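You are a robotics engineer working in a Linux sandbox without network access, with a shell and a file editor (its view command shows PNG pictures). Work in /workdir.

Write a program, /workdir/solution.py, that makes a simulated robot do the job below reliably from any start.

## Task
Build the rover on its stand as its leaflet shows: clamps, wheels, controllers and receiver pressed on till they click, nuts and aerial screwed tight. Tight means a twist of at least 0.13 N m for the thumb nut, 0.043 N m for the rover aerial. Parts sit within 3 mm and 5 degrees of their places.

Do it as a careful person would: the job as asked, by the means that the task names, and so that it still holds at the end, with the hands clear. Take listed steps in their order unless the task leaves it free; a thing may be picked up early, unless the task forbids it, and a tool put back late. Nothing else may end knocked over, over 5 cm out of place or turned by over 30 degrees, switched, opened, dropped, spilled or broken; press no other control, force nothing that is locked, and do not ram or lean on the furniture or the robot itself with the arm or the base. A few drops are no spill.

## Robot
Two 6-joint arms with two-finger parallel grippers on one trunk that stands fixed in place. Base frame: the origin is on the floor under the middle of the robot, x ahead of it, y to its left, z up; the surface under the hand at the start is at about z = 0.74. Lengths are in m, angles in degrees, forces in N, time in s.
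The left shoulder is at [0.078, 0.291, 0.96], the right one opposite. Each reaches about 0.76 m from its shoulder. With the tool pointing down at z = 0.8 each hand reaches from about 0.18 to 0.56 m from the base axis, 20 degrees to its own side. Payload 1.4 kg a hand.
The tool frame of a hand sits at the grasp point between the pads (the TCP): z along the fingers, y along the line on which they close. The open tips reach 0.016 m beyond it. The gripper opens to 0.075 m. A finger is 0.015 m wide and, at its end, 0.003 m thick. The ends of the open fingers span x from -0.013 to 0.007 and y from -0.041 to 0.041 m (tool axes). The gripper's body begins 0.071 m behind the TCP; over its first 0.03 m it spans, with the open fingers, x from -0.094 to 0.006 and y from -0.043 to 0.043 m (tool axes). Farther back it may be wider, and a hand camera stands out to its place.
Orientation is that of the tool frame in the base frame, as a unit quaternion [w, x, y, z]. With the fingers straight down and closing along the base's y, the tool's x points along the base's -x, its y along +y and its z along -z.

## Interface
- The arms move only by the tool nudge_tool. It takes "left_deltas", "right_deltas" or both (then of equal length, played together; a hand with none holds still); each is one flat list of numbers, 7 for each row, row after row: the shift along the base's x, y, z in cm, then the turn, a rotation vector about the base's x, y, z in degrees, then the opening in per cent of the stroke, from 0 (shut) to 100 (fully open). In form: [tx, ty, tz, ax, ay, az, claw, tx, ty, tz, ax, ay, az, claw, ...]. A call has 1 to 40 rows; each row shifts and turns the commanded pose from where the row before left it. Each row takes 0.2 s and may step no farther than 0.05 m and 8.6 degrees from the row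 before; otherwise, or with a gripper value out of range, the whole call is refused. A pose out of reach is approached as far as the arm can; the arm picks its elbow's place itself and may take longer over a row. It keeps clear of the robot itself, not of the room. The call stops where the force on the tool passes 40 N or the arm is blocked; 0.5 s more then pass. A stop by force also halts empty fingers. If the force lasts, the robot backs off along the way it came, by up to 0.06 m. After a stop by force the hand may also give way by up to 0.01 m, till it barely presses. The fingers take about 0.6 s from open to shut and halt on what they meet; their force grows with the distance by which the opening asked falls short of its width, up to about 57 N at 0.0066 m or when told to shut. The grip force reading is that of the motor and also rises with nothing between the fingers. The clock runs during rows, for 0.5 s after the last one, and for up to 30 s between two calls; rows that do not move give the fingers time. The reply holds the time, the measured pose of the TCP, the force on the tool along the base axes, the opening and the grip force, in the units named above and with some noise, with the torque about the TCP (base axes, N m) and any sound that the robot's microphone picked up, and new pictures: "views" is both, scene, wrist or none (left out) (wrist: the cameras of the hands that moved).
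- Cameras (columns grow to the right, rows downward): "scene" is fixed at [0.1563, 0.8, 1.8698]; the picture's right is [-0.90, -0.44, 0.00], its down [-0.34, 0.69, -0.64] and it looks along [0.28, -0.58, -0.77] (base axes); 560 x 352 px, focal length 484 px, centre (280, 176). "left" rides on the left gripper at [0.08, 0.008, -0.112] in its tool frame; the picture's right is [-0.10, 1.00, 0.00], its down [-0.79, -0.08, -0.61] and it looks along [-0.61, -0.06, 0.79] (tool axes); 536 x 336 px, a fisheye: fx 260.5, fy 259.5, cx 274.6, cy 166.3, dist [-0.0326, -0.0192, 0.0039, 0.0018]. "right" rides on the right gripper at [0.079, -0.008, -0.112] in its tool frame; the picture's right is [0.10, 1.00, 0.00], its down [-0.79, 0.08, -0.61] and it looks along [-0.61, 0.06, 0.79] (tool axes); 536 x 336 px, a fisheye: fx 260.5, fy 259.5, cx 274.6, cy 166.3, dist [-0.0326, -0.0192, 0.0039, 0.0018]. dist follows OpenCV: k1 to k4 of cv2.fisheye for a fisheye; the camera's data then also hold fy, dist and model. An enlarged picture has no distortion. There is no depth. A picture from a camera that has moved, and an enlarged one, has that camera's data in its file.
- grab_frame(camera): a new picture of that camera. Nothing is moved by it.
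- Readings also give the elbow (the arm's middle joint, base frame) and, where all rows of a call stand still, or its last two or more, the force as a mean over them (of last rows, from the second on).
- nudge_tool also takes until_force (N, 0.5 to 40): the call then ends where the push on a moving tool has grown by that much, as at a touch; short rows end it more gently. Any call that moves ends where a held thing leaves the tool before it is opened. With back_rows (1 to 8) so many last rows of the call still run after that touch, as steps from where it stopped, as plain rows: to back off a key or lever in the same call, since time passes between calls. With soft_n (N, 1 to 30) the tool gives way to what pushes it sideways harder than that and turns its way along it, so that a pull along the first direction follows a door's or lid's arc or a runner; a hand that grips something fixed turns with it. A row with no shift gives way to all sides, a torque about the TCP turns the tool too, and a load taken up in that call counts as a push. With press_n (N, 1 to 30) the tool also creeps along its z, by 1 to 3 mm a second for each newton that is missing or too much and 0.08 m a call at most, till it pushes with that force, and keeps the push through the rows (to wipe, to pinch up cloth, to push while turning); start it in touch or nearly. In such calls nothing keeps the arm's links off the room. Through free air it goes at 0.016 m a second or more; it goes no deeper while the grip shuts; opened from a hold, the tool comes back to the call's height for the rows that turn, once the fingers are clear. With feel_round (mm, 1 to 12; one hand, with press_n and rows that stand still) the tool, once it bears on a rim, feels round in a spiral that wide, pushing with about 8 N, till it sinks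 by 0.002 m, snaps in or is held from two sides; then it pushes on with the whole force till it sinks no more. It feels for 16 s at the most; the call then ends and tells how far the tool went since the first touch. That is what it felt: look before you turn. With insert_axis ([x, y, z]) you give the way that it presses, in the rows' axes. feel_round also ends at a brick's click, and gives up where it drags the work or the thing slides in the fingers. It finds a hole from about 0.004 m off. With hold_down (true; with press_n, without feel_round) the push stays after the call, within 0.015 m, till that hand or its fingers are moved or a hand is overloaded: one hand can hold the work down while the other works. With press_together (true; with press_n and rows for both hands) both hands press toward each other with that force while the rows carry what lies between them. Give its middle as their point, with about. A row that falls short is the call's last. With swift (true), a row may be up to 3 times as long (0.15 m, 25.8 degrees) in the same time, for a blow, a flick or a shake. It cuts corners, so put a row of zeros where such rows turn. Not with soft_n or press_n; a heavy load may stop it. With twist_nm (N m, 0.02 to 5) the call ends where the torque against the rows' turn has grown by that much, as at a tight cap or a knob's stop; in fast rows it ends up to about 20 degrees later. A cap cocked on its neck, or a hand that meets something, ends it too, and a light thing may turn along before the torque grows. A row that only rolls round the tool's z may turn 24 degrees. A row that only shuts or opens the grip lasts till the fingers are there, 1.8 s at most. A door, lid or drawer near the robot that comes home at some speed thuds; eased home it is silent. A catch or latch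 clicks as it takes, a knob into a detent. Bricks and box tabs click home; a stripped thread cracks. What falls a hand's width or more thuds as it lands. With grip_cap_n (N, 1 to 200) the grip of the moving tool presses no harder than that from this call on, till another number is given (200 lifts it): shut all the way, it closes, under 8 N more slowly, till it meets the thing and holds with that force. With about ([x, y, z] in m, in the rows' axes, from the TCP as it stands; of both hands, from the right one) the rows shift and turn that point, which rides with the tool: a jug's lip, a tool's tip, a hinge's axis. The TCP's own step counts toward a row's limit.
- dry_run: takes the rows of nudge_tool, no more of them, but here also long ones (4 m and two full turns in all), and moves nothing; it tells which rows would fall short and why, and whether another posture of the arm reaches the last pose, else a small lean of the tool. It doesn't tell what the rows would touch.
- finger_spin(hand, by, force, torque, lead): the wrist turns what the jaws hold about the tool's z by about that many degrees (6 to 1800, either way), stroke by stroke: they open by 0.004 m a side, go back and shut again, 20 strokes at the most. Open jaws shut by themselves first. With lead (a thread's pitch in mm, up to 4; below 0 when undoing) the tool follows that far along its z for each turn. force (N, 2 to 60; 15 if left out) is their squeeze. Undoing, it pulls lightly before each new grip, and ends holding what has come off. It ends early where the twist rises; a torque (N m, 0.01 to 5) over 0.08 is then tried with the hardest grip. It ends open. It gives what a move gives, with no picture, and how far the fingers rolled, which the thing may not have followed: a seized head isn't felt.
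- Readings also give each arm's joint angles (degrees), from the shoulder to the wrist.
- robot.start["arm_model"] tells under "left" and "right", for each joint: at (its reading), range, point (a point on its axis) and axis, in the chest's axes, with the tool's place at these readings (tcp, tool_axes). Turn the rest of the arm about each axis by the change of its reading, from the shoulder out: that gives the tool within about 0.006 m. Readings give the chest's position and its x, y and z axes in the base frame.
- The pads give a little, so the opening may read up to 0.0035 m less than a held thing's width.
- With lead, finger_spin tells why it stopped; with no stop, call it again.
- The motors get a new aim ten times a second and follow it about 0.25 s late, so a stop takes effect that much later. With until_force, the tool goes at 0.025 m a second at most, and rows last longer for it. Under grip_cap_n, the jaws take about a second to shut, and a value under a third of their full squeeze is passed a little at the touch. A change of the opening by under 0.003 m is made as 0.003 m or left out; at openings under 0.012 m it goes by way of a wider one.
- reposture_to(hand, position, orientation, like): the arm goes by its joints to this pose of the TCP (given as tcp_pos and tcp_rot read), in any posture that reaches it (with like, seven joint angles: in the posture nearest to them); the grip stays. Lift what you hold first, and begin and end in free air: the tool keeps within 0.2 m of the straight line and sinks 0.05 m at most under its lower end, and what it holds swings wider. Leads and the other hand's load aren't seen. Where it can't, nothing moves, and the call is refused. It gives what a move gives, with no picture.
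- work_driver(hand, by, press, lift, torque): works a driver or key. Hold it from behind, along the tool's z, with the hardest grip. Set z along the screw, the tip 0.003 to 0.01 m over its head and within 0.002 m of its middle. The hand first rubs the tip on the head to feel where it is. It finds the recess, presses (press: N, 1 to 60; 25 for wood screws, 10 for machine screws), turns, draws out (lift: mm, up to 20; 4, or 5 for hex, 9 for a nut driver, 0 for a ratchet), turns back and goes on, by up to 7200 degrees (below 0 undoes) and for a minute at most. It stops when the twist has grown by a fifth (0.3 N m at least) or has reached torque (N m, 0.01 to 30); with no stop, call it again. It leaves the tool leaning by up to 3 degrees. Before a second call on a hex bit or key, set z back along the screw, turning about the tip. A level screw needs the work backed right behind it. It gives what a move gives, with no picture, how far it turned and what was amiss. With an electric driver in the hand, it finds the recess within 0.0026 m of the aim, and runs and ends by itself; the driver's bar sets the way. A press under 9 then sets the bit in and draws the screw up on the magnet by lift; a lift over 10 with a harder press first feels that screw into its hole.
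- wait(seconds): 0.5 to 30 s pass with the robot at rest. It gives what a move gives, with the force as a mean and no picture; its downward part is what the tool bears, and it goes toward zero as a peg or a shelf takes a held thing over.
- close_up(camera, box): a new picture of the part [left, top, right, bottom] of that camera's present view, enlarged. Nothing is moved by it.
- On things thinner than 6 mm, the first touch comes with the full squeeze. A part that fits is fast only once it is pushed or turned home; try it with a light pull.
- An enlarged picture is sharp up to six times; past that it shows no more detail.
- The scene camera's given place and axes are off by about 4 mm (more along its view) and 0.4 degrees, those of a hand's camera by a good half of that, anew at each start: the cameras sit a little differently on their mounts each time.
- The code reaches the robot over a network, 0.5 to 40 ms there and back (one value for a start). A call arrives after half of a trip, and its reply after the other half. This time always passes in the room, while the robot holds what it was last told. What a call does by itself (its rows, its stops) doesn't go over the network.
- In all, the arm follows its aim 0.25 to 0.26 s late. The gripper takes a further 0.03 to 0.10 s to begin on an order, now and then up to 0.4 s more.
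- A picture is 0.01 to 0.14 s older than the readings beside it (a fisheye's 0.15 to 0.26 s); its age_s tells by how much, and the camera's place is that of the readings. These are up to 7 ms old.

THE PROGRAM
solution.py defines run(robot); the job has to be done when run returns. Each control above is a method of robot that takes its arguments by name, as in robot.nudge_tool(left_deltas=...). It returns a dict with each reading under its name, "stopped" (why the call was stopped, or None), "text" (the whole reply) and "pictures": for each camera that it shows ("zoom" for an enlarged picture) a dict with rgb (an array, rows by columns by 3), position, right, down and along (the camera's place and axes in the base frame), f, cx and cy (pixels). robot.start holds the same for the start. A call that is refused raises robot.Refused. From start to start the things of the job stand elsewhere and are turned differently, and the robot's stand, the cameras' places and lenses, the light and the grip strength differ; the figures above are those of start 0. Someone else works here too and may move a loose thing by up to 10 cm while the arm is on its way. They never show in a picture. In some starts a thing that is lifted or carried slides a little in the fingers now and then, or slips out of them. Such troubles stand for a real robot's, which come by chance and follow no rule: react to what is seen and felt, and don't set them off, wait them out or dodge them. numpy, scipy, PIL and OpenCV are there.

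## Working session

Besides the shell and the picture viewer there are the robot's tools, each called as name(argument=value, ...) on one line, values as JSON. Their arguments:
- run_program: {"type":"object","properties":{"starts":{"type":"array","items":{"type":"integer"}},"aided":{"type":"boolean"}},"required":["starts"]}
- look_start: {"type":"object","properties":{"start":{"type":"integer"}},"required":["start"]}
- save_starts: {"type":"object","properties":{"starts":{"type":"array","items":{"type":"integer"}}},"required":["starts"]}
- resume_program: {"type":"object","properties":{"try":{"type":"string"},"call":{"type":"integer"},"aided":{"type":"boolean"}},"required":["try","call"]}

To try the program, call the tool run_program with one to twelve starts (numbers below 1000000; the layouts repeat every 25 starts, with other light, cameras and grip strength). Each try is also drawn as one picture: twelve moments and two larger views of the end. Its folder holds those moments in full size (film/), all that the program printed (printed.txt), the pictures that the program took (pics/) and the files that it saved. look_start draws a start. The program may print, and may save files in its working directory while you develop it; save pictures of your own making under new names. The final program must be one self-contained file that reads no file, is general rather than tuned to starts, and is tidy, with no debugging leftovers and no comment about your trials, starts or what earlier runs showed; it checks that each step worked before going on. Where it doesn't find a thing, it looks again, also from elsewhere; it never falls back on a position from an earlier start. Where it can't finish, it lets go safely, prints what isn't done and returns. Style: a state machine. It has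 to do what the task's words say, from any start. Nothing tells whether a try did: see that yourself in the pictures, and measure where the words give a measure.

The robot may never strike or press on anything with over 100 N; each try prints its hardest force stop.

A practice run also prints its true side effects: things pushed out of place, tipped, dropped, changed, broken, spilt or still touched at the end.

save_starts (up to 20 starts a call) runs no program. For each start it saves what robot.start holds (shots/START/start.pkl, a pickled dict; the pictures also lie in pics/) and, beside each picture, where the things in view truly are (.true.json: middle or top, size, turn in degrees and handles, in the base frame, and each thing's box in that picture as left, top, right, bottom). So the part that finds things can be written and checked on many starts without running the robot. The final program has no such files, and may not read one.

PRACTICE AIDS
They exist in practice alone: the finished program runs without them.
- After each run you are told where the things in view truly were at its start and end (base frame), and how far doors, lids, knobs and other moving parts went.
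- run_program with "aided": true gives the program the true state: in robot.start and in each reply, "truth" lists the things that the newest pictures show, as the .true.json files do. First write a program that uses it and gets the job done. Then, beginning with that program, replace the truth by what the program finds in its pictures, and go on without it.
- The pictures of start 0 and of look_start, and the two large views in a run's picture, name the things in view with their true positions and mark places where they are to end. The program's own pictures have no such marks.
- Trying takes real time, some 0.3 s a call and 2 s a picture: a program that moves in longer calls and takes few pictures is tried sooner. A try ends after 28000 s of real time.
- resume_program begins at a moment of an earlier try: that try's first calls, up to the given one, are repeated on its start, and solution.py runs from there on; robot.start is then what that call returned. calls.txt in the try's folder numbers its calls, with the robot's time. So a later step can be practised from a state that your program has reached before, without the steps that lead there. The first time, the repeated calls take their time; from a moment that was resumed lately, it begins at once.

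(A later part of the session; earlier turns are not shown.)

```bash
cd /workdir && cat src/d_arms.py src/e_world.py
```

```text
from c_vision import *  #dev


# ---------------------------------------------------------------- the arms and their calibration

STROKE = 0.075
PLAY = 0.11
HOME = np.array([0, 10, 90, 80, 90, 0.0])
FRICTION_LAG = np.array([0.1, 0.1, 0.1, 0.3, 0.3, 2.0])
STIFFNESS = np.array([1.4, 1.4, 1.4, 0.175, 0.175, 0.175])


class Trouble(Exception):
    """A step did not come off as planned."""


def steps_between(A, B, length, angle):
    """Poses on the straight way from A to B, at most that many metres and degrees apart."""
    way, turn = B[:3, 3] - A[:3, 3], turn_vector(B[:3, :3] @ A[:3, :3].T)
    n = int(max(np.linalg.norm(way) / length, np.linalg.norm(turn) / angle)) + 1
    return [pose(turn_matrix(turn * k / n) @ A[:3, :3], A[:3, 3] + way * k / n) for k in range(1, n + 1)]


def gap(A, B):
    """The turn (degrees) and the shift (millimetres) from A to B, along the base's axes."""
    return np.r_[turn_vector(B[:3, :3] @ A[:3, :3].T), (B[:3, 3] - A[:3, 3]) / MM]


def beyond(M, x):
    """The pose whose gap from M is x."""
    return pose(turn_matrix(x[:3]) @ M[:3, :3], M[:3, 3] + x[3:] * MM)


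class Arm:
    """One arm. 'read' and 'aim' are poses as the robot counts them; all others are true poses."""

    def __init__(self, hand, robot):
        self.hand, self.robot = hand, robot
        self.calibration, self.play, self.yaw = Calibration(hand), 0.0, None
        self.claw, self.load, self.sounds = 100.0, None, []
        self.lens = {k: robot.start['pictures'][hand][k] for k in ('f', 'cx', 'cy')}
        self.update(robot.start)
        self.aim, self.other = self.read, None
        self.mount = inv(self.read) @ camera_pose(robot.start['pictures'][hand])

    def update(self, reply):
        w, x, y, z = reply[self.hand + '_tcp_rot']
        self.read = pose(Rotation.from_quat([x, y, z, w]).as_matrix(), reply[self.hand + '_tcp_pos'])
        self.q = np.delete(np.array(reply[self.hand + '_joint angles'], float), 2)
        self.width = reply[self.hand + '_grip_width']
        self.force = np.array(reply.get(self.hand + '_mean force', reply[self.hand + '_wrist_force']), float)
        self.torque = np.array(reply[self.hand + '_torque'], float)
        yaw = inverse(self.hand, self.read)[0]
        self.play = float(np.clip(self.play - (yaw - (self.yaw or yaw)), -PLAY, PLAY))
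        self.yaw = yaw

    @property
    def pose(self):
        return self.calibration.tool(self)

    def joints(self, M):
        """The joint readings at which the tool truly stands at a pose, or at each of a stack of poses."""
        base, tool = self.calibration.ends()
        return inverse(self.hand, inv(base) @ M @ inv(tool)) - self.calibration.offsets(self.play)

    def at(self, q):
        base, tool = self.calibration.ends()
        return base @ forward(self.hand, q + self.calibration.offsets(self.play)) @ tool

    def as_read(self, M):
        return forward(self.hand, self.joints(M))

    def room(self, M):
        """How many degrees the joints keep from their ends at a pose, or at a stack of poses; below 0 is out of reach."""
        q = self.joints(M)
        return np.minimum(np.minimum(q - LOW, HIGH - q).min(-1), q[..., 2] + self.calibration.x[2] - LOW[2])

    def send(self, aims, still=0, **options):
        """Plays aims as rows, then stands still; returns why the call was stopped, if it was."""
        rows = []
        for M in aims:
            for step in steps_between(self.aim, M, 0.048, 8.4):
                x = gap(self.aim, step)
                rows.append([*(x[3:] / 10), *x[:3], self.claw])
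                self.aim = step
        rows += [[0, 0, 0, 0, 0, 0, self.claw]] * still
        for i in range(0, len(rows), 40):
            deltas = {self.hand + '_deltas': [float(v) for row in rows[i:i + 40] for v in row]}
            self.reply = self.robot.nudge_tool(**deltas, **options)
            self.update(self.reply)
            self.sounds.append(str(self.reply.get('sound') or ''))
            if self.reply['stopped']:
                self.other.update(self.reply)
                self.aim, self.other.aim = self.read, self.other.read
                return self.reply['stopped']
        return None

    def follow(self, poses, still=0, **options):
        stopped = self.send([self.as_read(M) for M in poses], still, **options)
        if stopped:
            raise Trouble(f'the {self.hand} arm {stopped}')

    def line(self, M, step=0.02, still=1):
        self.follow(steps_between(self.pose, M, step, 300 * step), still)

    def settle(self, M, slack=(0.6, 0.6, 0.6, 0.5, 0.5, 0.8), tries=6):
        """Works the tool against the joints' friction until it rests within slack of M; returns what is left."""
        for _ in range(tries):
            miss = gap(self.pose, M)
            if (np.abs(miss) < slack).all():
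                break
            lead, sign = gap(self.read, self.aim), np.sign(miss)
            lead = np.where(np.abs(miss) > 0.6 * np.asarray(slack), sign * np.maximum(sign * lead, FRICTION_LAG),
                            lead - miss)
            if self.send([beyond(self.as_read(M), lead)], 1):
                break
        return gap(self.pose, M)

    def pushing(self, M, force, point=None, twist=0.0):
        """The aim that makes the soft joints, held at M, press with force (N) at point and twist about the vertical."""
        q, at = self.joints(M), inv(self.calibration.ends()[0]) @ pose(None, M[:3, 3] if point is None else point)
        motions = joint_motions(self.hand, q + self.calibration.offsets(self.play), at)
        torques = motions[3:].T @ np.asarray(force, float) * MM * 180 / np.pi + motions[2] * twist
        return forward(self.hand, q + torques / STIFFNESS)

    def open_to(self, width, still=2, **options):
        self.claw = float(np.clip(100 * width / STROKE, 0, 100))
        return self.send([], still, **options)

    def look(self, centre, radius):
        """An enlarged picture of the ball of that radius round a point."""
        p = move(inv(self.pose @ self.calibration.mount @ self.mount), np.asarray(centre, float))
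        angle, half = np.arctan2(np.hypot(p[0], p[1]), p[2]), self.lens['f'] * np.arctan(radius / np.linalg.norm(p))
        uv = self.lens['f'] * angle * (1 - 0.04 * angle ** 2) * p[:2] / (np.hypot(p[0], p[1]) + 1e-9)
        half = np.clip(half, 42, 166)
        uv = np.clip(uv + (self.lens['cx'], self.lens['cy']), half, np.array([536, 336]) - half)
        reply = self.robot.close_up(camera=self.hand, box=[int(v) for v in (*(uv - half), *(uv + half))])
        view = view_of(reply['pictures']['zoom'])
        view.arm, view.q, view.play, view.read, view.width = self, self.q, self.play, self.read, self.width
        view.local = inv(self.read) @ view.pose
        view.pose, view.tool = self.calibration.camera(view), inv(self.calibration.mount @ view.local)
        return view


class Calibration:
    """What one arm misreads: six joint offsets, a shift of its base, a turn of its camera and a shift of its tool."""

    def __init__(self, hand):
        self.hand, self.sights, self.x, self.camera_shift = hand, [], np.zeros(15), np.zeros(3)
        hidden = np.eye(15)
        hidden[6:9, :6] = -joint_motions(hand, HOME, pose(None, forward(hand, HOME)[:3, 3]))[3:]
        spread = hidden * [1, 1.2, 1.2, 3.5, 2.5, 3, 10, 10, 4, 0.25, 0.25, 0.25, 1, 1, 1.5]
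        self.covariance = spread @ spread.T
        self.prior = np.linalg.inv(self.covariance)

    def offsets(self, play):
        return self.x[:6] + np.r_[play, np.zeros(5)]

    def ends(self):
        """The shifts of base and tool."""
        return shift(*self.x[6:9]), shift(*self.x[12:])

    @property
    def mount(self):
        """The camera's error, as a motion in the tool's frame."""
        return pose(turn_matrix(self.x[9:12])) @ pose(None, self.camera_shift)

    def tool(self, state):
        """The true pose that goes with a reading."""
        base, tool = self.ends()
        return base @ forward(self.hand, state.q + self.offsets(state.play)) @ inv(forward(self.hand, state.q)) @ state.read @ tool

    def camera(self, view):
        return self.tool(view) @ self.mount @ view.local

    def slopes(self, view, frame):
        """How a thing at frame seems to move in the view for each number, and the noise that no number explains."""
        tool = inv(frame) @ self.tool(view)
        J = -np.c_[joint_motions(self.hand, view.q + self.offsets(view.play), inv(self.ends()[0]) @ frame),
                   carry_over(inv(frame))[:, 3:], carry_over(tool)]
        return J, 0.003 * np.outer(J[:, 0], J[:, 0]) + doubt([0.06, 0.06, 0.06, 0.3, 0.3, 0.3], tool)

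    def doubt(self, view, frame):
        """The covariance of where the view shows a thing that stands at frame."""
        J, noise = self.slopes(view, frame)
        return J @ self.covariance @ J.T + noise

    def add(self, view, frame, fit):
        """Learns from the sight of a thing whose place is known."""
        sight = SimpleNamespace(q=view.q, play=view.play, read=view.read, local=view.local, frame=frame, pose=fit.pose,
                                covariance=np.linalg.inv(fit.information + 1e-3 * np.eye(6)))
        self.sights = self.sights[:8] + self.sights[8:][-14:] + [sight]
        for _ in range(3 if len(self.sights) < 8 else 1):
            information, pull = self.prior.copy(), -self.prior @ self.x
            for sight in self.sights:
                J, noise = self.slopes(sight, sight.frame)
                miss = six_numbers(inv(sight.frame) @ self.camera(sight) @ sight.pose)
                noise = noise + sight.covariance
                odd = miss @ np.linalg.solve(noise + J @ self.covariance @ J.T, miss)
                weight = np.linalg.inv(noise) / max(1.0, odd / 15)
                information += J.T @ weight @ J
                pull += J.T @ weight @ miss
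            self.covariance = np.linalg.inv(information)
            self.x = self.x + self.covariance @ pull
from d_arms import *  #dev


# ---------------------------------------------------------------- finding things on the table

def kind(count, paint, spot, area, rest=np.eye(4), period=360):
    """How many there are; their telling paint, its middle (mm) and its area (mm2); how they lie; their symmetry."""
    return SimpleNamespace(count=count, paint=paint, spot=np.array(spot) * MM, area=area, rest=rest, period=period)


KINDS = {
    'chassis': kind(1, 'orange', (-90, 0, 4), (150, 1500), pose(None, (0, 0, STAND))),
    'rack': kind(2, 'wood', (62, 0, 5), (5000, 26000)),
    'holder': kind(1, 'wood', (0, 0, 5), (500, 3500), period=90),
    'deck': kind(1, 'blue', (0, 0, 4), (3500, 16000)),
    'battery': kind(1, 'blue', (0, 0, 12), (900, 5500), period=180),
    'clamp': kind(2, 'orange', (0, 0, 3), (250, 2400), pose(rx(90), (0, 0, 7.85 * MM))),
    'motor': kind(4, 'red', (0, 0, -14.6), (50, 600), pose(ry(90), (0, 0, 9.9 * MM))),
    'nut': kind(2, 'red', (0, 0, 7), (120, 900), period=10),
    'controller': kind(2, 'any', (0, 0, 8), (300, 2400), period=180),
    'receiver': kind(1, 'any', (0, 0, 7), (300, 2400)),
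    'wheel': kind(4, 'black', (0, 0, 0), (700, 5000), pose(rx(-90), (0, 0, 27.3 * MM)), 180),
    'aerial': kind(1, 'black', (0, 0, 30), (300, 2500), pose(ry(90), (0, 0, 6 * MM))),
}
WORK_AREA = np.array([[0.22, -0.78], [0.84, 0.56]])


def surface(solids, spacing=2.5 * MM):
    """Points along all edges of the solids, and more sparsely over their ends."""
    points = []
    for s in solids:
        ends = list(s.corners[s.edges[:, :2]])
        for ring in np.split(s.corners, 2):
            lines = [(ring[0], ring[1], ring[3], ring[2])] if len(ring) == 4 else []
            for a, b, c, d in lines:
                n = int(np.linalg.norm(b - a) / (3 * spacing)) + 2
                ends += list(zip(np.linspace(a, b, n)[1:-1], np.linspace(c, d, n)[1:-1]))
        points += [np.linspace(a, b, int(np.linalg.norm(b - a) / spacing) + 2) for a, b in ends]
    points = np.vstack(points)
    return points[np.unique(np.round(points / (0.5 * spacing)), axis=0, return_index=True)[1]]


SURFACES = {name: surface(solids) for name, solids in MODELS.items()}


class Thing:
    """A thing that lies loose, or rides on a parent: the chassis or an arm."""

    def __init__(self, name, M, merit=0.0):
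        self.name, self.local, self.parent, self.merit = name, M, None, merit

    @property
    def pose(self):
        return self.local if self.parent is None else self.parent.pose @ self.local

    @property
    def solids(self):
        return MODELS[self.name]

    def put(self, M, parent=None):
        self.parent, self.local = parent, M if parent is None else inv(parent.pose) @ M


def with_contents(name):
    return MODELS[name] + [s.moved(M) for inner, M in CONTENTS.get(name, []) for s in MODELS[inner]]


def within_reach(point):
    near = min(np.linalg.norm(point[:2] - shoulder(hand)[:2]) for hand in SIDE) < 0.78
    return near and (point[:2] > WORK_AREA[0]).all() and (point[:2] < WORK_AREA[1]).all()


def blobs(view, name, others):
    """The places on the table of the patches that have a kind's paint and size and belong to nothing known."""
    sort = KINDS[name]
    height = TABLE + move(sort.rest, sort.spot)[2]
    mask = (view.busy() if sort.paint == 'any' else view.paints()[PAINTS.index(sort.paint)] > 0.5).astype(np.uint8)
    for solids, M in others:
        for s in solids:
            corners = move(M, s.corners)
            if corners[:, 2].min() > 0.01 and (s.paint != 'wood' or sort.paint != 'orange'):
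                cv2.fillConvexPoly(mask, cv2.convexHull(np.round(view.pixel(corners)).astype(np.int32)), 0)
    scale = view.f * MM / np.linalg.norm(view.ground(view.size / 2, height) - view.pose[:3, 3])
    mask = cv2.morphologyEx(mask, cv2.MORPH_CLOSE, np.ones((int(2 * scale) * 2 + 1,) * 2, np.uint8))
    if sort.paint in ('any', 'black'):
        mask = cv2.morphologyEx(mask, cv2.MORPH_OPEN, np.ones((int(2 * scale) * 2 + 1,) * 2, np.uint8))
    _, _, stats, middles = cv2.connectedComponentsWithStats(mask)
    for pixels, uv in zip(stats[1:, 4], middles[1:]):
        point, right, below = view.ground(uv + [(0, 0), (1, 0), (0, 1)], height)
        area = pixels * abs(np.cross(right - point, below - point)[2]) / MM ** 2
        if sort.area[0] < area < sort.area[1] and within_reach(point):
            yield point


def recognise(view, name, point, others):
    """The best pose of a kind of thing that lies with its telling patch at point, and the merit of the fit."""
    sort, solids, back = KINDS[name], with_contents(name), inv(view.pose)
    size = np.linalg.norm(SURFACES[name] - sort.spot, axis=1).max()
    scale = view.f / move(back, point)[2]
    reach = (0.007 + 0.2 * size) * scale
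    view = view.crop(view.pixel(move(back, point)), reach + (size + 0.03) * scale)
    cell, finds = int(np.clip(round(size * scale / 20), 1, 4)), []
    for yaw in np.arange(0, sort.period, 10 if size > 0.05 else 15):
        M = pose(rz(yaw)) @ sort.rest
        M[:3, 3] = point - M[:3, :3] @ sort.spot
        edges, faces = outline(view, solids, back @ M, others, 100), patches(view, solids, back @ M, others, 70)
        if len(edges[0]) >= 12:
            step, score = slide(view, back @ M, edges, faces, cell, reach)
            M[:3, 3] += view.ground(view.pixel(move(back, point)) + step, point[2]) - point
            finds.append((score, M))
    best = (np.eye(4), 0.0)
    for _, M in sorted(finds, key=lambda f: -f[0])[:3]:
        level = inv(M) @ pose(None, M[:3, 3])
        fit = snap(view, solids, back @ M, back @ M, doubt([0.5, 0.5, 8, 6, 6, 0.5], level), others,
                   (3 * cell + 2, 2 * cell + 2, cell + 2, 3, 3, 2, 2))
        shown = len(patches(view, solids, fit.pose, others)[1]) / max(len(patches(view, solids, fit.pose)[1]), 1)
        merit = fit.found * paint_match(view, solids, fit.pose, others) * min(1.0, 0.4 + shown)
        best = max(best, (view.pose @ fit.pose, merit), key=lambda b: b[1])
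    return best


def overlap(one, two):
    """Whether two things would stand in each other."""
    if np.linalg.norm(one.pose[:2, 3] - two.pose[:2, 3]) > 0.2 or 'rack' in (one.name, two.name):
        return False
    a, b = (cv2.convexHull(move(t.pose, SURFACES[t.name][::3])[:, :2].astype(np.float32)) for t in (one, two))
    return cv2.intersectConvexConvex(a, b)[0] > 0.4 * min(cv2.contourArea(a), cv2.contourArea(b))


def detect(view, names, known, others):
    """The things of these kinds that a view shows beside the known ones, best first; others may hide them."""
    finds = [Thing(name, *recognise(view, name, point, others)) for name in names for point in blobs(view, name, others)]
    things = []
    for thing in sorted(finds, key=lambda t: -t.merit):
        wanted = sum(t.name == thing.name for t in known + things) < KINDS[thing.name].count
        if wanted and thing.merit > 0.28 and not any(overlap(thing, t) for t in known + things):
            things.append(thing)
    return things


def overview(robot):
    """The work area as the scene camera sees it, pieced together from enlarged pictures."""
    whole = view_of(robot.start['pictures']['scene'])
    corners = np.array([(x, y, TABLE) for x in WORK_AREA[:, 0] for y in WORK_AREA[:, 1]])
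    corners = move(inv(whole.pose), corners)
    uv = whole.pixel(corners)
    low, high = np.maximum(uv.min(0), 0).astype(int), np.minimum(uv.max(0), whole.size).astype(int)
    zoom = corners[:, 2].mean() / whole.f / (0.9 * MM)
    tile, area = (whole.size / zoom).astype(int), cv2.convexHull(uv.astype(np.float32))
    centre = (whole.centre - low) * zoom
    size = tuple(int(v) for v in (high - low) * zoom)
    rgb = np.zeros(size[::-1] + (3,), np.uint8)
    starts = [np.linspace(a, b - t, int((b - a - t) / (t - 4)) + 2).astype(int) for a, b, t in zip(low, high, tile)]
    for corner in itertools.product(*starts):
        frame = (corner + tile * np.array([(0, 0), (1, 0), (1, 1), (0, 1)])).astype(np.float32)
        if cv2.intersectConvexConvex(area, frame)[0] > 0.05 * np.prod(tile):
            picture = robot.close_up(camera='scene', box=[int(v) for v in (*frame[0], *frame[2])])['pictures']['zoom']
            k = whole.f * zoom / picture['f']
            warp = np.array([[k, 0, centre[0] - k * picture['cx']], [0, k, centre[1] - k * picture['cy']]])
            cv2.warpAffine(np.ascontiguousarray(picture['rgb']), warp, size, rgb, borderMode=cv2.BORDER_TRANSPARENT)
    return View(rgb, whole.f * zoom, centre, whole.pose)
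```

```bash
cd /workdir && cat src/f_plan.py src/g_job.py
```

```text
from e_world import *  #dev


# ---------------------------------------------------------------- grips and where the hand fits

PAD = np.array([0, 0, 11 * MM])
LEANS = range(-30, 56, 5)
HOVER = 0.045


def pinches(sites, width, leans=LEANS, cost=0.0, yaws=(0, 180)):
    """Ways to pinch a lying part. A site has the closing line as its y, and its origin where the fingertips end."""
    found = []
    for site, lean, yaw in itertools.product(sites, leans, yaws):
        R, a = tool_axes(yaw, lean), np.radians(abs(lean))
        M = site @ pose(R, UP * (5 * np.cos(a) + 6 * np.sin(a)) * MM - R @ PAD)
        found.append(SimpleNamespace(pose=M, width=width * MM, cost=cost + abs(lean - 15) / 100))
    return found


def about_x(height, angle):
    return shift(z=height) @ pose(rx(angle))


CROSS = pose(rz(90))
GRIPS = {
    'motor': pinches([about_x(9.9, roll) @ shift(25, 0, -3.2) for roll in range(-40, 50, 10)], 5,
                     range(-30, 31, 10))
    + pinches([about_x(9.9, roll) @ shift(-13, 0, -3) for roll in range(-30, 31, 10)], 20, range(-30, 51, 10), 0.5)
    + pinches([shift(-8, 0, 5) @ CROSS], 41.1, cost=1),
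    'clamp': pinches([shift(x, -4.2, z) for x in (-33, -28, -20, 20, 28, 33) for z in (2, 5)], 8.4),
    'wheel': pinches([shift(x, 0, z) for x in (-8, 0, 8) for z in (36,)], 20),
    'battery': pinches([shift(x, 0, 7.5) for x in (0,)], 34.8)
    + pinches([shift(x, 0, 7.5) for x in (-22, 22)], 34.8, cost=1) + pinches([shift(0, 0, 7.5) @ CROSS], 69.8, cost=2),
    'deck': pinches([shift(0, 0, 1.8)], 52.1) + pinches([shift(x, 0, 1.8) for x in (-30, 30)], 52.1, cost=0.5)
    + pinches([shift(x, 0, 1.8) for x in (-65, 65)], 52.1, cost=1.5),
    'nut': pinches([shift(z=5.5)], 19.6, yaws=(0,)),
    'controller': pinches([shift(z=8.2) @ CROSS], 26.9) + pinches([shift(z=8.2)], 19.6, cost=0.3),
    'receiver': pinches([shift(z=5.6) @ CROSS], 34) + pinches([shift(z=5.6)], 21.5, cost=0.3),
    'aerial': pinches([shift(z=13.5)], 12.2, yaws=(0,)),
}
TURNS = {'motor': 4, 'clamp': 2, 'battery': 2, 'controller': 2, 'nut': 24, 'aerial': 24}


@functools.lru_cache
def likenesses(name):
    """The turns of a part that leave it looking the same."""
    n = TURNS.get(name, 1)
    return np.array([pose(rz(360 * k / n)) for k in range(n)])


@functools.lru_cache
def grip_poses(name):
    """The tool's pose in the part's frame, for each likeness and grip."""
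    rest = np.eye(4) if name == 'aerial' else KINDS[name].rest
    return likenesses(name)[:, None] @ inv(rest) @ np.array([grip.pose for grip in GRIPS[name]])


def way_out(T):
    """The direction in which open fingers come to and leave the tool pose T."""
    d = UP - T[..., 2:3, 1] * T[..., :3, 1] - 0.2 * T[..., :3, 2]
    return d / np.linalg.norm(d, axis=-1, keepdims=True)


def nudged(T, step):
    T = T.copy()
    T[..., :3, 3] += step
    return T


@functools.lru_cache(64)
def hand_shape(width):
    """The hand's faces and corners; its body counts as some millimetres larger than it is."""
    solids = fingers(width) + PALM
    extra = np.array([0, 0.5, 2] * 2 + [4] * len(PALM)) * MM
    return (np.vstack([s.normals for s in solids]), np.concatenate([s.offsets + e for s, e in zip(solids, extra)]),
            np.vstack([s.corners for s in solids]), np.repeat(extra, 8))


def clearance(T, width, points):
    """How far the hand keeps from the points and from the table."""
    normals, offsets, corners, extra = hand_shape(round(width, 3))
    least = (move(T, corners)[:, 2] - extra).min() - TABLE
    local = move(inv(T), points)
    local = local[(np.abs(local[:, 1]) < corners[:, 1].max() + 0.005) & (local[:, 2] < 0.022)]
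    return min(least, (local @ normals.T - offsets).reshape(len(local), len(offsets) // 6, 6).max(2).min(initial=1))


def wrist_clear(arm, T, points):
    frames = links(arm.hand, inverse(arm.hand, T))
    joints = np.array([move(frames[2], np.array([-ELBOW_STEP, 0, FORE - 0.06])), frames[3][:3, 3], frames[4][:3, 3]])
    low = joints[joints[:, 2] < points[:, 2].max(initial=0) + 0.047]
    return joints[:, 2].min() > TABLE + 0.047 and all(np.linalg.norm(points - j, axis=1).min() > 0.047 for j in low)


class Station:
    """A part's pose, where it is to be taken or left (along way_in), with what stands round it. Rates the grips there."""

    def __init__(self, name, M, around, way_in=None, thing=None, early=0.0):
        self.name, self.pose, self.around, self.way_in, self.thing = name, M, around, way_in, thing
        self.tools, self.known = nudged(M @ grip_poses(name), UP * early), {}
        self.own = move(nudged(M, UP * early), SURFACES[name])

    def strain(self, arm):
        """For each likeness and grip, a cost that grows near the ends of the arm's reach; beyond them it is infinite."""
        if arm not in self.known:
            T = self.tools
            room = np.minimum(arm.room(T), arm.room(nudged(T, HOVER * way_out(T))) + 1)
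            lowest = (T[..., 2, :3] @ hand_shape(0.01)[2].T - hand_shape(0.01)[3]).min(-1) + T[..., 2, 3]
            self.known[arm] = np.where((room > 1) & (lowest > TABLE), 1.5 * np.exp(-np.abs(room) / 8), np.inf)
        return self.known[arm]

    def space(self, v, g):
        """The widest opening that there is room for, and the cost of how tight it is; or None."""
        if (v, g) not in self.known:
            T, width = self.tools[v, g], GRIPS[self.name][g].width
            around = self.around[np.abs(self.around - T[:3, 3] + 0.09 * T[:3, 2]).max(1) < 0.15]
            points, self.known[v, g] = np.vstack([around, self.own]), None
            shut = [(nudged(T, d * (UP if self.way_in is None else self.way_in)), width, around) for d in (0, 0.012)]
            for slack, cost in ((7, 0), (4, 0.3), (2.5, 0.8)) if self.way_in is None else ((3, 0), (1.5, 0.3)):
                opening, least = min(width + 2 * slack * MM, STROKE), 2.5 * MM
                for trial in shut + [(nudged(T, d * way_out(T)), opening, points) for d in (0, 0.01, 0.025, HOVER)]:
                    least = min(least, clearance(*trial)) if least > 0.6 * MM else least
                if least > 0.6 * MM:
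                    self.known[v, g] = opening, cost + 0.5 * (2.5 - least / MM)
                    break
        return self.known[v, g]

    def hold(self, arm, g):
        """The best way for the arm to have grip g here, or None."""
        strain = self.strain(arm)[:, g]
        for v in np.argsort(strain)[:min(np.isfinite(strain).sum(), 10)]:
            if self.space(v, g) and wrist_clear(arm, self.tools[v, g], self.around):
                opening, cost = self.space(v, g)
                return SimpleNamespace(station=self, tool=self.tools[v, g], part=self.pose @ likenesses(self.name)[v],
                                       opening=opening, cost=cost + strain[v])
        return None


def hope(arms, source, target):
    """The least that a carry can cost, going by the arms' reach alone."""
    own = np.array([grip.cost for grip in GRIPS[source.name]])
    return min((own + source.strain(arm).min(0) + target.strain(arm).min(0)).min() for arm in arms)


def carries(arms, source, target, enough=8):
    """Ways for one arm to carry a part from one station to another, the best first."""
    own = np.array([grip.cost for grip in GRIPS[source.name]])
    hopes = [(cost, g, arm) for arm in arms
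             for g, cost in enumerate(own + source.strain(arm).min(0) + target.strain(arm).min(0)) if np.isfinite(cost)]
    found = []
    for _, g, arm in sorted(hopes, key=lambda h: h[0]):
        leave = len(found) < enough and target.hold(arm, g)
        take = leave and source.hold(arm, g)
        if take:
            found.append(SimpleNamespace(arm=arm, grip=GRIPS[source.name][g], take=take, leave=leave,
                                         cost=own[g] + take.cost + leave.cost, staged=False))
    return sorted(found, key=lambda c: c.cost)
from f_plan import *  #dev


# ---------------------------------------------------------------- the job

PARK = np.array([0, -50, 110, 85, 90, 0.0])
HEADROOM = 0.095
SEARCH_ORDER = (('chassis',), ('rack',), ('holder', 'deck', 'battery'), ('clamp', 'motor', 'nut', 'controller', 'receiver'))


def level(M):
    """The frame at M's origin with the base's axes, as seen from M."""
    return inv(M) @ pose(None, M[:3, 3])


def seat(name, x, y, z, R=None, way_in=UP, depth=0.0, early=0.0):
    """A part's place on the chassis, the side that it comes from, and how deep it sinks from its first touch (mm)."""
    return SimpleNamespace(name=name, pose=shift(x, y, z) @ pose(R), way_in=np.array(way_in, float), depth=depth * MM,
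                           early=early * MM, thing=None, done=False)


def leaflet():
    """The steps in the leaflet's order; within a step, the far places come first."""
    on_deck, corners = POST_TOP + DECK_FLOOR, list(itertools.product((AXLE, -AXLE), (1, -1)))
    return [*[seat('motor', x, s * 35.6, 10, rz(90 * s) @ ry(90), depth=7) for x, s in corners],
            *[seat('clamp', x, 0, SOCKET_TOP, rz(90), depth=12, early=8.5) for x in (AXLE, -AXLE)],
            *[seat('wheel', x, s * 64, 10, rz(90 - 90 * s) @ rx(-90), (0, s, 0), 10) for x, s in corners],
            seat('battery', 0, 0, 0, depth=5.4), seat('deck', 0, 0, POST_TOP, depth=11.7),
            *[seat('nut', x, 0, on_deck, depth=8.7) for x in (POST, -POST)],
            *[seat('controller', x, 0, on_deck, rz(90), depth=4.4) for x in (15.7, -15.3)],
            seat('receiver', -71.4, 0, on_deck, rz(90), depth=4.4),
            seat('aerial', MAST, 0, POST_TOP + MAST_FOOT, depth=6.5)]


class Workbench:
    """The two arms and what is known of the things before them, with the basic moves and looks."""

    def __init__(self, robot):
        self.robot, self.arms = robot, [Arm(hand, robot) for hand in SIDE]
        self.arms[0].other, self.arms[1].other = self.arms[::-1]
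        self.things, self.chassis = [], None

    def points(self, without=None):
        return np.vstack([move(t.pose, SURFACES[t.name]) for t in self.things if t is not without and t.parent not in self.arms])

    def bodies(self, view, without=None):
        """All that may hide something in a view."""
        back = inv(view.pose)
        near = [t for t in self.things if t is not without and t.pose[2, 3] > 0
                and view.inside(view.pixel(move(back @ t.pose, SURFACES[t.name][::5])), -10).any()]
        hand = [(fingers(round(view.width, 4)), view.tool)] if hasattr(view, 'arm') else []
        return [(t.solids, back @ t.pose) for t in near] + hand

    def travel(self, arm, M, still=1):
        """Goes to M by the joints, with hand and load high enough over all that stands on the table."""
        if np.abs(inverse(arm.other.hand, arm.other.aim) - PARK).max() > 15:
            self.park(arm.other)
        self.swing(arm, M, still)

    def park(self, arm):
        self.swing(arm, arm.at(PARK), 0)

    def swing(self, arm, M, still):
        shape = hand_shape(STROKE)[2]
        if arm.load:
            shape = np.vstack([shape, move(arm.load.local, SURFACES[arm.load.name][::10])])
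        ceiling = max(TABLE + HEADROOM, self.points()[:, 2].max() + 0.02 if self.things else 0)
        start, end = arm.q, arm.joints(M)
        path = []
        for q in np.linspace(start, end, int(np.abs(end - start).max() / 6) + 2):
            P = arm.at(q)
            P = nudged(P, UP * max(0, ceiling - move(P, shape)[:, 2].min()))
            path.append(arm.at(np.clip(arm.joints(P), LOW, HIGH)))
        arm.follow(path + [M], still)

    def viewpoint(self, arm, target, lean, side=0.0, roll=0.0, distance=0.11):
        """A tool pose that shows the target, leaned as asked or as much more as the arm's reach needs."""
        for more in range(0, 60, 5):
            R = tool_axes(heading(target - shoulder(arm.hand)), lean + more, side) @ rz(roll)
            M = pose(R, target - distance * R[:, 2])
            M[2, 3] += max(0, TABLE + HEADROOM - move(M, hand_shape(STROKE)[2])[:, 2].min())
            if arm.room(M) > 4:
                return M
        return None

    def sight_chassis(self, arm, view, tries=40):
        """Finds the chassis in a view and learns from it; tells whether it was found."""
        guess = inv(view.pose) @ self.chassis.pose
        covariance = arm.calibration.doubt(view, self.chassis.pose)
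        others = self.bodies(view, self.chassis)
        fit = locate(view, self.chassis.solids, guess, 2 * covariance + doubt([0.1] * 3 + [0.4] * 3), others, tries)
        trace('chassis', view, fit, self.chassis.solids, others, guess)  #dev
        if fit.found > 0.5:
            arm.calibration.add(view, self.chassis.pose, fit)
            view.pose = arm.calibration.camera(view)
        return fit if fit.found > 0.5 else None

    def measure_camera(self, arm):
        """Finds how the camera sits on the hand from how it sees the fingers."""
        arm.open_to(0.03)
        view = arm.look(move(arm.pose, np.array([0, 0, -0.005])), 0.04)
        solids = fingers(round(view.width, 4), 'grey')
        fit = locate(view, solids, view.tool, doubt([0.2, 0.2, 0.2, 2, 2, 4], inv(view.tool)))
        trace('fingers', view, fit, solids, (), view.tool)  #dev
        arm.open_to(STROKE, 0)
        if fit.found > 0.4:
            tip = np.array([0, 0, 0.01])
            arm.calibration.camera_shift = tip - move(inv(view.tool) @ fit.pose, tip)

    def calibrate(self, arm):
        target = move(self.chassis.pose, np.array([0, 0, 0.01]))
        seen = 0
        for i, (lean, side, roll) in enumerate([(25, 0, 0), (25, 0, 70), (35, 35, 30), (55, 0, 0), (35, -35, -30),
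                                                (25, 0, -70), (10, 0, 0)]):
            M = self.viewpoint(arm, target, lean, side, roll)
            if M is not None:
                self.travel(arm, M, 2)
                if i == 0:
                    self.measure_camera(arm)
                    arm.send([], 3)
                seen += bool(self.sight_chassis(arm, arm.look(target, 0.125), 150 if seen < 3 else 40))
        return seen

    def survey(self):
        for arm in self.arms:
            self.park(arm)
        view = overview(self.robot)
        keep('overview', (view.rgb, view.f, view.centre, view.pose))  #dev
        for names in SEARCH_ORDER:
            for thing in detect(view, names, self.things, self.bodies(view)):
                self.things += [thing] + [Thing(inner, thing.pose @ M) for inner, M in CONTENTS.get(thing.name, [])]
        self.chassis = self.things[0]
        for t in self.things:
            if t.name == 'wheel' and t.pose[1, 3] < self.chassis.pose[1, 3]:
                t.put(t.pose @ pose(ry(180)))
        M = self.chassis.pose
        self.chassis.put(pose(rz(heading(M[:, 0])), (*M[:2, 3], TABLE + STAND)))

    # ------------------------------------------------------------ planning

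    def staging_places(self, thing):
        """Poses on free parts of the table where a part can be laid down to be taken anew."""
        shape, around = SURFACES[thing.name][::7], cKDTree(self.points(thing)[:, :2])
        middle, places = self.chassis.pose[1, 3], []
        for yaw in range(0, KINDS[thing.name].period, 20):
            spots = [pose(rz(yaw), (x, middle + y, TABLE)) @ KINDS[thing.name].rest
                     for x in np.arange(0.32, 0.57, 0.04) for y in np.arange(-0.42, 0.33, 0.04)]
            places += [M for M in spots if around.query(move(M, shape)[:, :2], distance_upper_bound=0.022)[0].min() > 1]
        return places

    def route(self, things, place):
        """The next carry toward a seat: straight there if one grip suits both ends, else to a staging place."""
        M = self.chassis.pose
        target = Station(place.name, M @ place.pose, self.points(), M[:3, :3] @ place.way_in, early=place.early)
        sources = [Station(t.name, t.pose, self.points(t), thing=t) for t in things]
        best = min((c for source in sources for c in carries(self.arms, source, target)[:1]), key=lambda c: c.cost, default=None)
        if best and best.cost < 4:
            return best
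        for source in sorted(sources, key=lambda s: min(s.strain(arm).min() for arm in self.arms)):
            around = self.points(source.thing)
            stages = [Station(place.name, P, around, UP) for P in self.staging_places(source.thing)[::3]]
            stages = sorted(((hope(self.arms, source, s) + hope(self.arms, s, target), s) for s in stages), key=lambda h: h[0])
            for cost, stage in stages[:12]:
                first = np.isfinite(cost) and carries(self.arms, source, stage, 3)
                second = first and carries(self.arms, Station(place.name, stage.pose, around), target, 3)
                if second and (best is None or first[0].cost + second[0].cost < best.cost):
                    first[0].cost, first[0].staged = first[0].cost + second[0].cost, True
                    best = first[0]
            if best:
                return best
        return None
```

```bash
cd /workdir && cat dev/harness.py dev/dv.py dev/m.py dev/det.py dev/plan.py dev/why.py dev/why2.py; cat solution.py; ls runs; cat dev/resume.txt
```

```text
"""Development only: traces, checkpoints."""
import sys,os,pickle,time,builtins,json
sys.path.insert(0,'/workdir/src'); sys.path.insert(0,'/workdir/dev')
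from dv import *
class Link:
    def __init__(s,robot,calls=0): s.robot=robot; s.calls=calls; s.start=robot.start; s.Refused=robot.Refused; s.t=robot.start['t']; s.log=[]
    def __getattr__(s,name):
        if name.startswith('__'): raise AttributeError(name)
        def call(**k):
            r=getattr(s.robot,name)(**k); s.calls+=1; s.t=r.get('t',s.t)
            if r.get('sound') or r.get('stopped'): say('   !',name,'sound:',r.get('sound'),'stopped:',r.get('stopped'))
            return r
        return call
    def __reduce__(s): return (int,(s.calls,))
H=SimpleNamespace(link=None,n=0,pictures=True)
def say(*a):
    with open('log.txt','a') as f: print(f'[{H.link.calls} {H.link.t:.0f}s]' if H.link else '',*[np.round(x,2) if isinstance(x,(float,np.ndarray,np.floating)) else x for x in a],file=f)
def trace(tag,view,fit,solids,others,guess):
    H.n+=1; name=f'{H.link.calls:04d}_{tag}' if H.link else f'x{H.n}_{tag}'
    d=gap_(view.pose@guess,view.pose@fit.pose)
    say('  see',tag,'found',fit.found,'surprise',round(fit.surprise,1),'moved',d)
    if H.pictures:
        os.makedirs('tr',exist_ok=True)
        Image.fromarray(draw(view,[(solids,fit.pose)],others,scale=1,text=f'{name} {fit.found:.2f}')).save(f'tr/{name}.jpg',quality=88)
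        pickle.dump(dict(rgb=view.rgb,f=view.f,centre=view.centre,pose=view.pose,fit=fit.pose,guess=guess,tool=getattr(view,'tool',None),width=getattr(view,'width',None)),open(f'tr/{name}.pkl','wb'))
def gap_(A,B): return np.r_[turn_vector(B[:3,:3]@A[:3,:3].T),(B[:3,3]-A[:3,3])/MM]
def keep(name,x): pickle.dump(x,open(name+'.pkl','wb'))
def checkpoint(job,label):
    os.makedirs('ck',exist_ok=True); pickle.dump(job,open(f'ck/{H.link.calls:04d}_{label}.pkl','wb'))
builtins.say,builtins.trace,builtins.keep,builtins.checkpoint=say,trace,keep,checkpoint
def begin(robot,cls):
    """A fresh job, or the one saved at the moment that this run resumes from."""
    if robot.start['t']>0:
        best=None
        for f in sorted(glob.glob('/workdir/runs/*/ck/*.pkl'),key=os.path.getmtime):
            if f.split('/')[3].split('_start')[1].split('_')[0]==os.getcwd().split('_start')[1].split('_')[0] and f.split('/')[3][:3]+'/'+f.split('/')[-1][:4] in open('/workdir/dev/resume.txt').read().split(): best=f
        job=pickle.load(open(best,'rb')); H.link=Link(robot,job.robot); job.robot=H.link
        for a in job.arms: a.robot=H.link
        say('resumed',best)
        return job
    H.link=Link(robot); return cls(H.link)
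import sys,os,pickle,glob,time,json
sys.path.insert(0,'/workdir/src')
from c_vision import *
from PIL import Image
np.set_printoptions(precision=2,suppress=True,linewidth=200)
def load(n):
    p=pickle.load(open(n if n.endswith('.pkl') else n+'.pkl','rb')); v=view_of(p); v.p=p; return v
def draw(view, bodies, others=(), scale=2, gamma=0.65, text=''):
    im = cv2.resize((255 * (view.rgb / 255.) ** gamma).astype(np.uint8), None, fx=scale, fy=scale, interpolation=cv2.INTER_CUBIC)
    for i, (solids, M) in enumerate(bodies):
        if not any(s.seen for s in solids): continue
        pts = outline(view, solids, M, [b for j, b in enumerate(bodies) if j != i] + list(others), 600)[0]
        for u in (view.pixel(move(M, pts)) + 0.5) * scale - 0.5:
            cv2.circle(im, (int(u[0] * 16), int(u[1] * 16)), 8*scale, [(0, 255, 0), (255, 0, 255), (0, 255, 255)][i % 3], -1, cv2.LINE_AA, 4)
    im=np.ascontiguousarray(im[::-1, ::-1]) if im.shape[0] == im.shape[1] else im
    cv2.putText(im,text,(5,16*scale),0,0.5*scale,(255,255,0),scale)
    return im
def montage(ims,cols,out='/tmp/a.png',size=None):
    if size: ims=[cv2.resize(i,None,fx=size/max(i.shape[:2]),fy=size/max(i.shape[:2]),interpolation=cv2.INTER_AREA) for i in ims]
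    h=max(i.shape[0] for i in ims); w=max(i.shape[1] for i in ims); rows=(len(ims)+cols-1)//cols; im=np.zeros((rows*h,cols*w,3),np.uint8)
    for k,a in enumerate(ims): im[k//cols*h:k//cols*h+a.shape[0],k%cols*w:k%cols*w+a.shape[1]]=a
    Image.fromarray(im).save(out)
from dv import *
# montage of trace pictures: m.py cols size files...
cols,size=int(sys.argv[1]),int(sys.argv[2])
montage([np.array(Image.open(f).convert('RGB')) for f in sys.argv[3:]],cols,size=size)
from plan import *
NAME={'gear motor':'motor','rover battery':'battery','rover deck':'deck','motor clamp':'clamp','thumb nut':'nut','rover wheel':'wheel','motor controller':'controller'}
for n in sys.argv[1:]:
    n=int(n); t0=time.time()
    if os.path.exists(f'/tmp/world{n}.pkl'): os.remove(f'/tmp/world{n}.pkl')
    w=world(n); T=json.load(open(f'/workdir/shots/{n}/pics/000_scene.true.json'))['things']
    miss=[k for k in KINDS if sum(t.name==k for t in w.things)!=KINDS[k].count]
    bad=[]
    for t in T:
        c=[x for x in w.things if x.name==NAME[t['name']]]
        x=min(c,key=lambda x:np.linalg.norm(x.pose[:2,3]-t['centre'][:2]),default=None)
        if x is None or np.linalg.norm(x.pose[:2,3]-t['centre'][:2])>0.025: bad.append((t['name'],t['centre']))
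        elif x.name in('controller','battery'):
            d=(heading(x.pose[:,0])-t['yaw']-90+90)%180-90
            if abs(d)>8: bad.append((x.name,'yaw',round(d)))
    print(n,round(time.time()-t0),'s yaw',round(heading(w.chassis.pose[:,0])),'miss',miss,'bad',bad,' '.join(f'{t.name[:4]}{t.merit:.2f}' for t in w.things if 0<t.merit<0.6))
from harness import *
from g_job import *
import g_job
class Fake:
    def __init__(s,n): s.start=pickle.load(open(f'/workdir/shots/{n}/start.pkl','rb'))
def world(n):
    f=f'/tmp/world{n}.pkl'
    if os.path.exists(f): return pickle.load(open(f,'rb'))
    w=Workbench(Fake(n)); w.park=lambda a:None
    rgb,ff,c,P=pickle.load(open(sorted(glob.glob(f'/workdir/runs/*_start{n}/overview.pkl'))[-1],'rb'))
    g_job.overview=lambda r:View(rgb,ff,c,P); builtins.keep=lambda *a:None
    w.survey(); del w.park; w.robot=None
    for a in w.arms: a.robot=None
    pickle.dump(w,open(f,'wb')); return w
def desc(h):
    T=h.tool; return f"lean{np.degrees(np.arccos(-T[2,2])):3.0f} az{heading(T[:,2]):4.0f} c{h.cost:.1f}"
if __name__=='__main__':
  for n in sys.argv[1:]:
    w=world(int(n)); print('start',n,w.chassis.pose[:2,3]*1000)
    for p in leaflet():
        t0=time.time(); line=''
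        for k in range(3):
            c=w.route([t for t in w.things if t.name==p.name and t.parent is None],p)
            if c is None: line+=' NONE'; break
            t=c.take.station.thing
            line+=f" | {c.arm.hand[0]} w{c.grip.width*1000:.0f} {desc(c.take)} > {desc(c.leave)}"+(' STAGE' if c.staged else '')
            t.put(c.leave.part)
            if not c.staged: break
        ts=[t for t in w.things if t.name==p.name and t.parent is None]
        if c is None and not ts: continue
        t=t if c else ts[0]
        if c is None: line+=str(t.pose[:2,3]*1000)
        t.put(w.chassis.pose@p.pose,w.chassis)
        print(f'{p.name:10s}{time.time()-t0:4.1f}s',line)
from plan import *
def parts(hand,T,width,pts):
    normals,offsets,corners,extra=hand_shape(round(width,3)); local=move(inv(T),pts)
    d=(local@normals.T-offsets).reshape(len(local),-1,6).max(2); i,k=np.unravel_index(d.argmin(),d.shape)
    return d[i,k]*1000,k,pts[i],(move(T,corners)[:,2]-extra).min()*1000-740
def explain(w,name,p,gs,v=0):
    C=w.chassis.pose; st=Station(name,C@p.pose,w.points(),C[:3,:3]@p.way_in,early=p.early); pts=w.points()
    for g in gs:
        for v in range(len(st.tools)):
            T=st.tools[v,g]
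            if T[2,2]>0.1: continue
            d,k,pt,tab=parts('left',T,GRIPS[name][g].width+0.003,pts)
            print(g,v,'z',T[:3,2],'y',T[:3,1],'room',[round(a.room(T)) for a in w.arms],'clear %.1f'%d,k,move(inv(C),pt)*1000,'tab %.0f'%tab)
if __name__=='__main__':
    w=world(10); L=leaflet()
    explain(w,'motor',L[0],[g for g in range(126) if g//14 in(0,2,6,8) and (g%14)//2 in (3,4)])
from why import *
def show(w,T,width,load=None,eye=(-0.25,-0.3,0.25),size=500):
    C=w.chassis.pose; e=T[:3,3]+np.array(eye); z=(T[:3,3]-0.04*T[:3,2]-e); z/=np.linalg.norm(z); x=np.cross(z,UP); x/=np.linalg.norm(x); P=pose(np.c_[x,np.cross(z,x),z],e)
    v=View(np.zeros((size,size+1,3),np.uint8)+200,size*1.5,(size/2,size/2),P)
    bodies=[(t.solids,inv(P)@t.pose) for t in w.things]+[(fingers(width)+PALM,inv(P)@T)]+([(MODELS[load[0]],inv(P)@load[1])] if load else [])
    g=np.stack(np.meshgrid(np.arange(size),np.arange(size)),-1).reshape(-1,2); d,n,p=cast(bodies,v.ray(g))
    col={'dark':(90,90,100),'finger':(60,160,60),'orange':(255,140,0),'red':(220,30,30),'brass':(200,180,60),'wood':(210,170,110),'blue':(50,90,200),'steel':(200,200,210),'black':(40,40,40),'yellow':(240,220,0),'':(230,230,230),'white':(255,255,255),'hole':(0,0,0)}
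    im=np.array([col[k] for k in p])*np.where(d<9,0.6+0.4*np.abs(n@np.array([.3,.6,.74])),1)[:,None]
    return im.reshape(size,size,3).astype(np.uint8)
def build(w,upto):
    L=leaflet()
    for p in L[:upto]:
        ts=[t for t in w.things if t.name==p.name and t.parent is None]
        if ts: ts[0].put(w.chassis.pose@p.pose,w.chassis)
    return L
if __name__=='__main__':
    w=world(3); L=build(w,4)
    c=w.route([t for t in w.things if t.name=='clamp'],L[4]); T=c.leave.tool; print(inv(w.chassis.pose)@T)
    montage([show(w,T,c.grip.width,('clamp',nudged(c.leave.part,UP*.0085)),e,400) for e in ((-.2,-.3,.25),(0.01,0,.45),(0.05,-.4,0.02))],3)
import sys; sys.path.insert(0,'/workdir/dev')
from harness import *
from g_job import *
def run(robot):
    w=begin(robot,Workbench); a=w.arms[1]; log=[]
    C=w.chassis.pose
    def rec(tag):
        tip=move(inv(C)@a.pose,np.array([(x,0,0.016) for x in (-.0056,.006)])); tip=tip[tip[:,2].argmin()]
        qa,qr=inverse(a.hand,a.aim),inverse(a.hand,a.read)
        m=joint_motions(a.hand,qr,pose(None,a.read[:3,3])); tau=-(m[3:].T@a.force*MM*180/np.pi+m[:3].T@a.torque)
        say(tag,tip*1000,qa-qr,tau,a.force); log.append((tag,qa,qr,tau,tip))
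    R=tool_axes(10,35); M=pose(R,move(C,np.array([0,0,0.004]))-R@(0.006,0,0.016))
    a.claw=0
    w.travel(a,nudged(M,UP*0.04),3); w.sight_chassis(a,a.look(C[:3,3],0.09)); C=w.chassis.pose
    a.line(M); say(a.settle(M)); rec('at')
    for k in range(7):
        a.send([nudged(a.aim,-UP*0.002)],3); rec('down')
    M=a.pose
    for f in (5,10,20,30,10):
        a.send([a.pushing(M,(0,0,-f))],4); rec(f'push{f}')
    for f in ((0,5,-20),(0,-5,-20),(5,0,-20),(-5,0,-20)):
        a.send([a.pushing(M,f)],4); rec(f'push{f}')
    a.send([a.pushing(M,(0,0,-20))],4); M=a.pose
    for f in ((0,8,-4),(0,16,-4),(0,24,-4),(0,32,-4)):
        a.send([a.pushing(M,f)],4); rec(f'push{f}')
    a.line(nudged(M,UP*0.04),still=3); w.sight_chassis(a,a.look(C[:3,3],0.09))
    keep('log',log)
002_start1
003_start0
004_start7
005_start7
006_start7
007_start1
007_start2
007_start4
007_start6
008_start1
008_start7
009_start1
010_start10
010_start3
010_start4
010_start5
010_start8
010_start9
011_start10
011_start3
011_start5
012_start3
011/0045 011/0048
```

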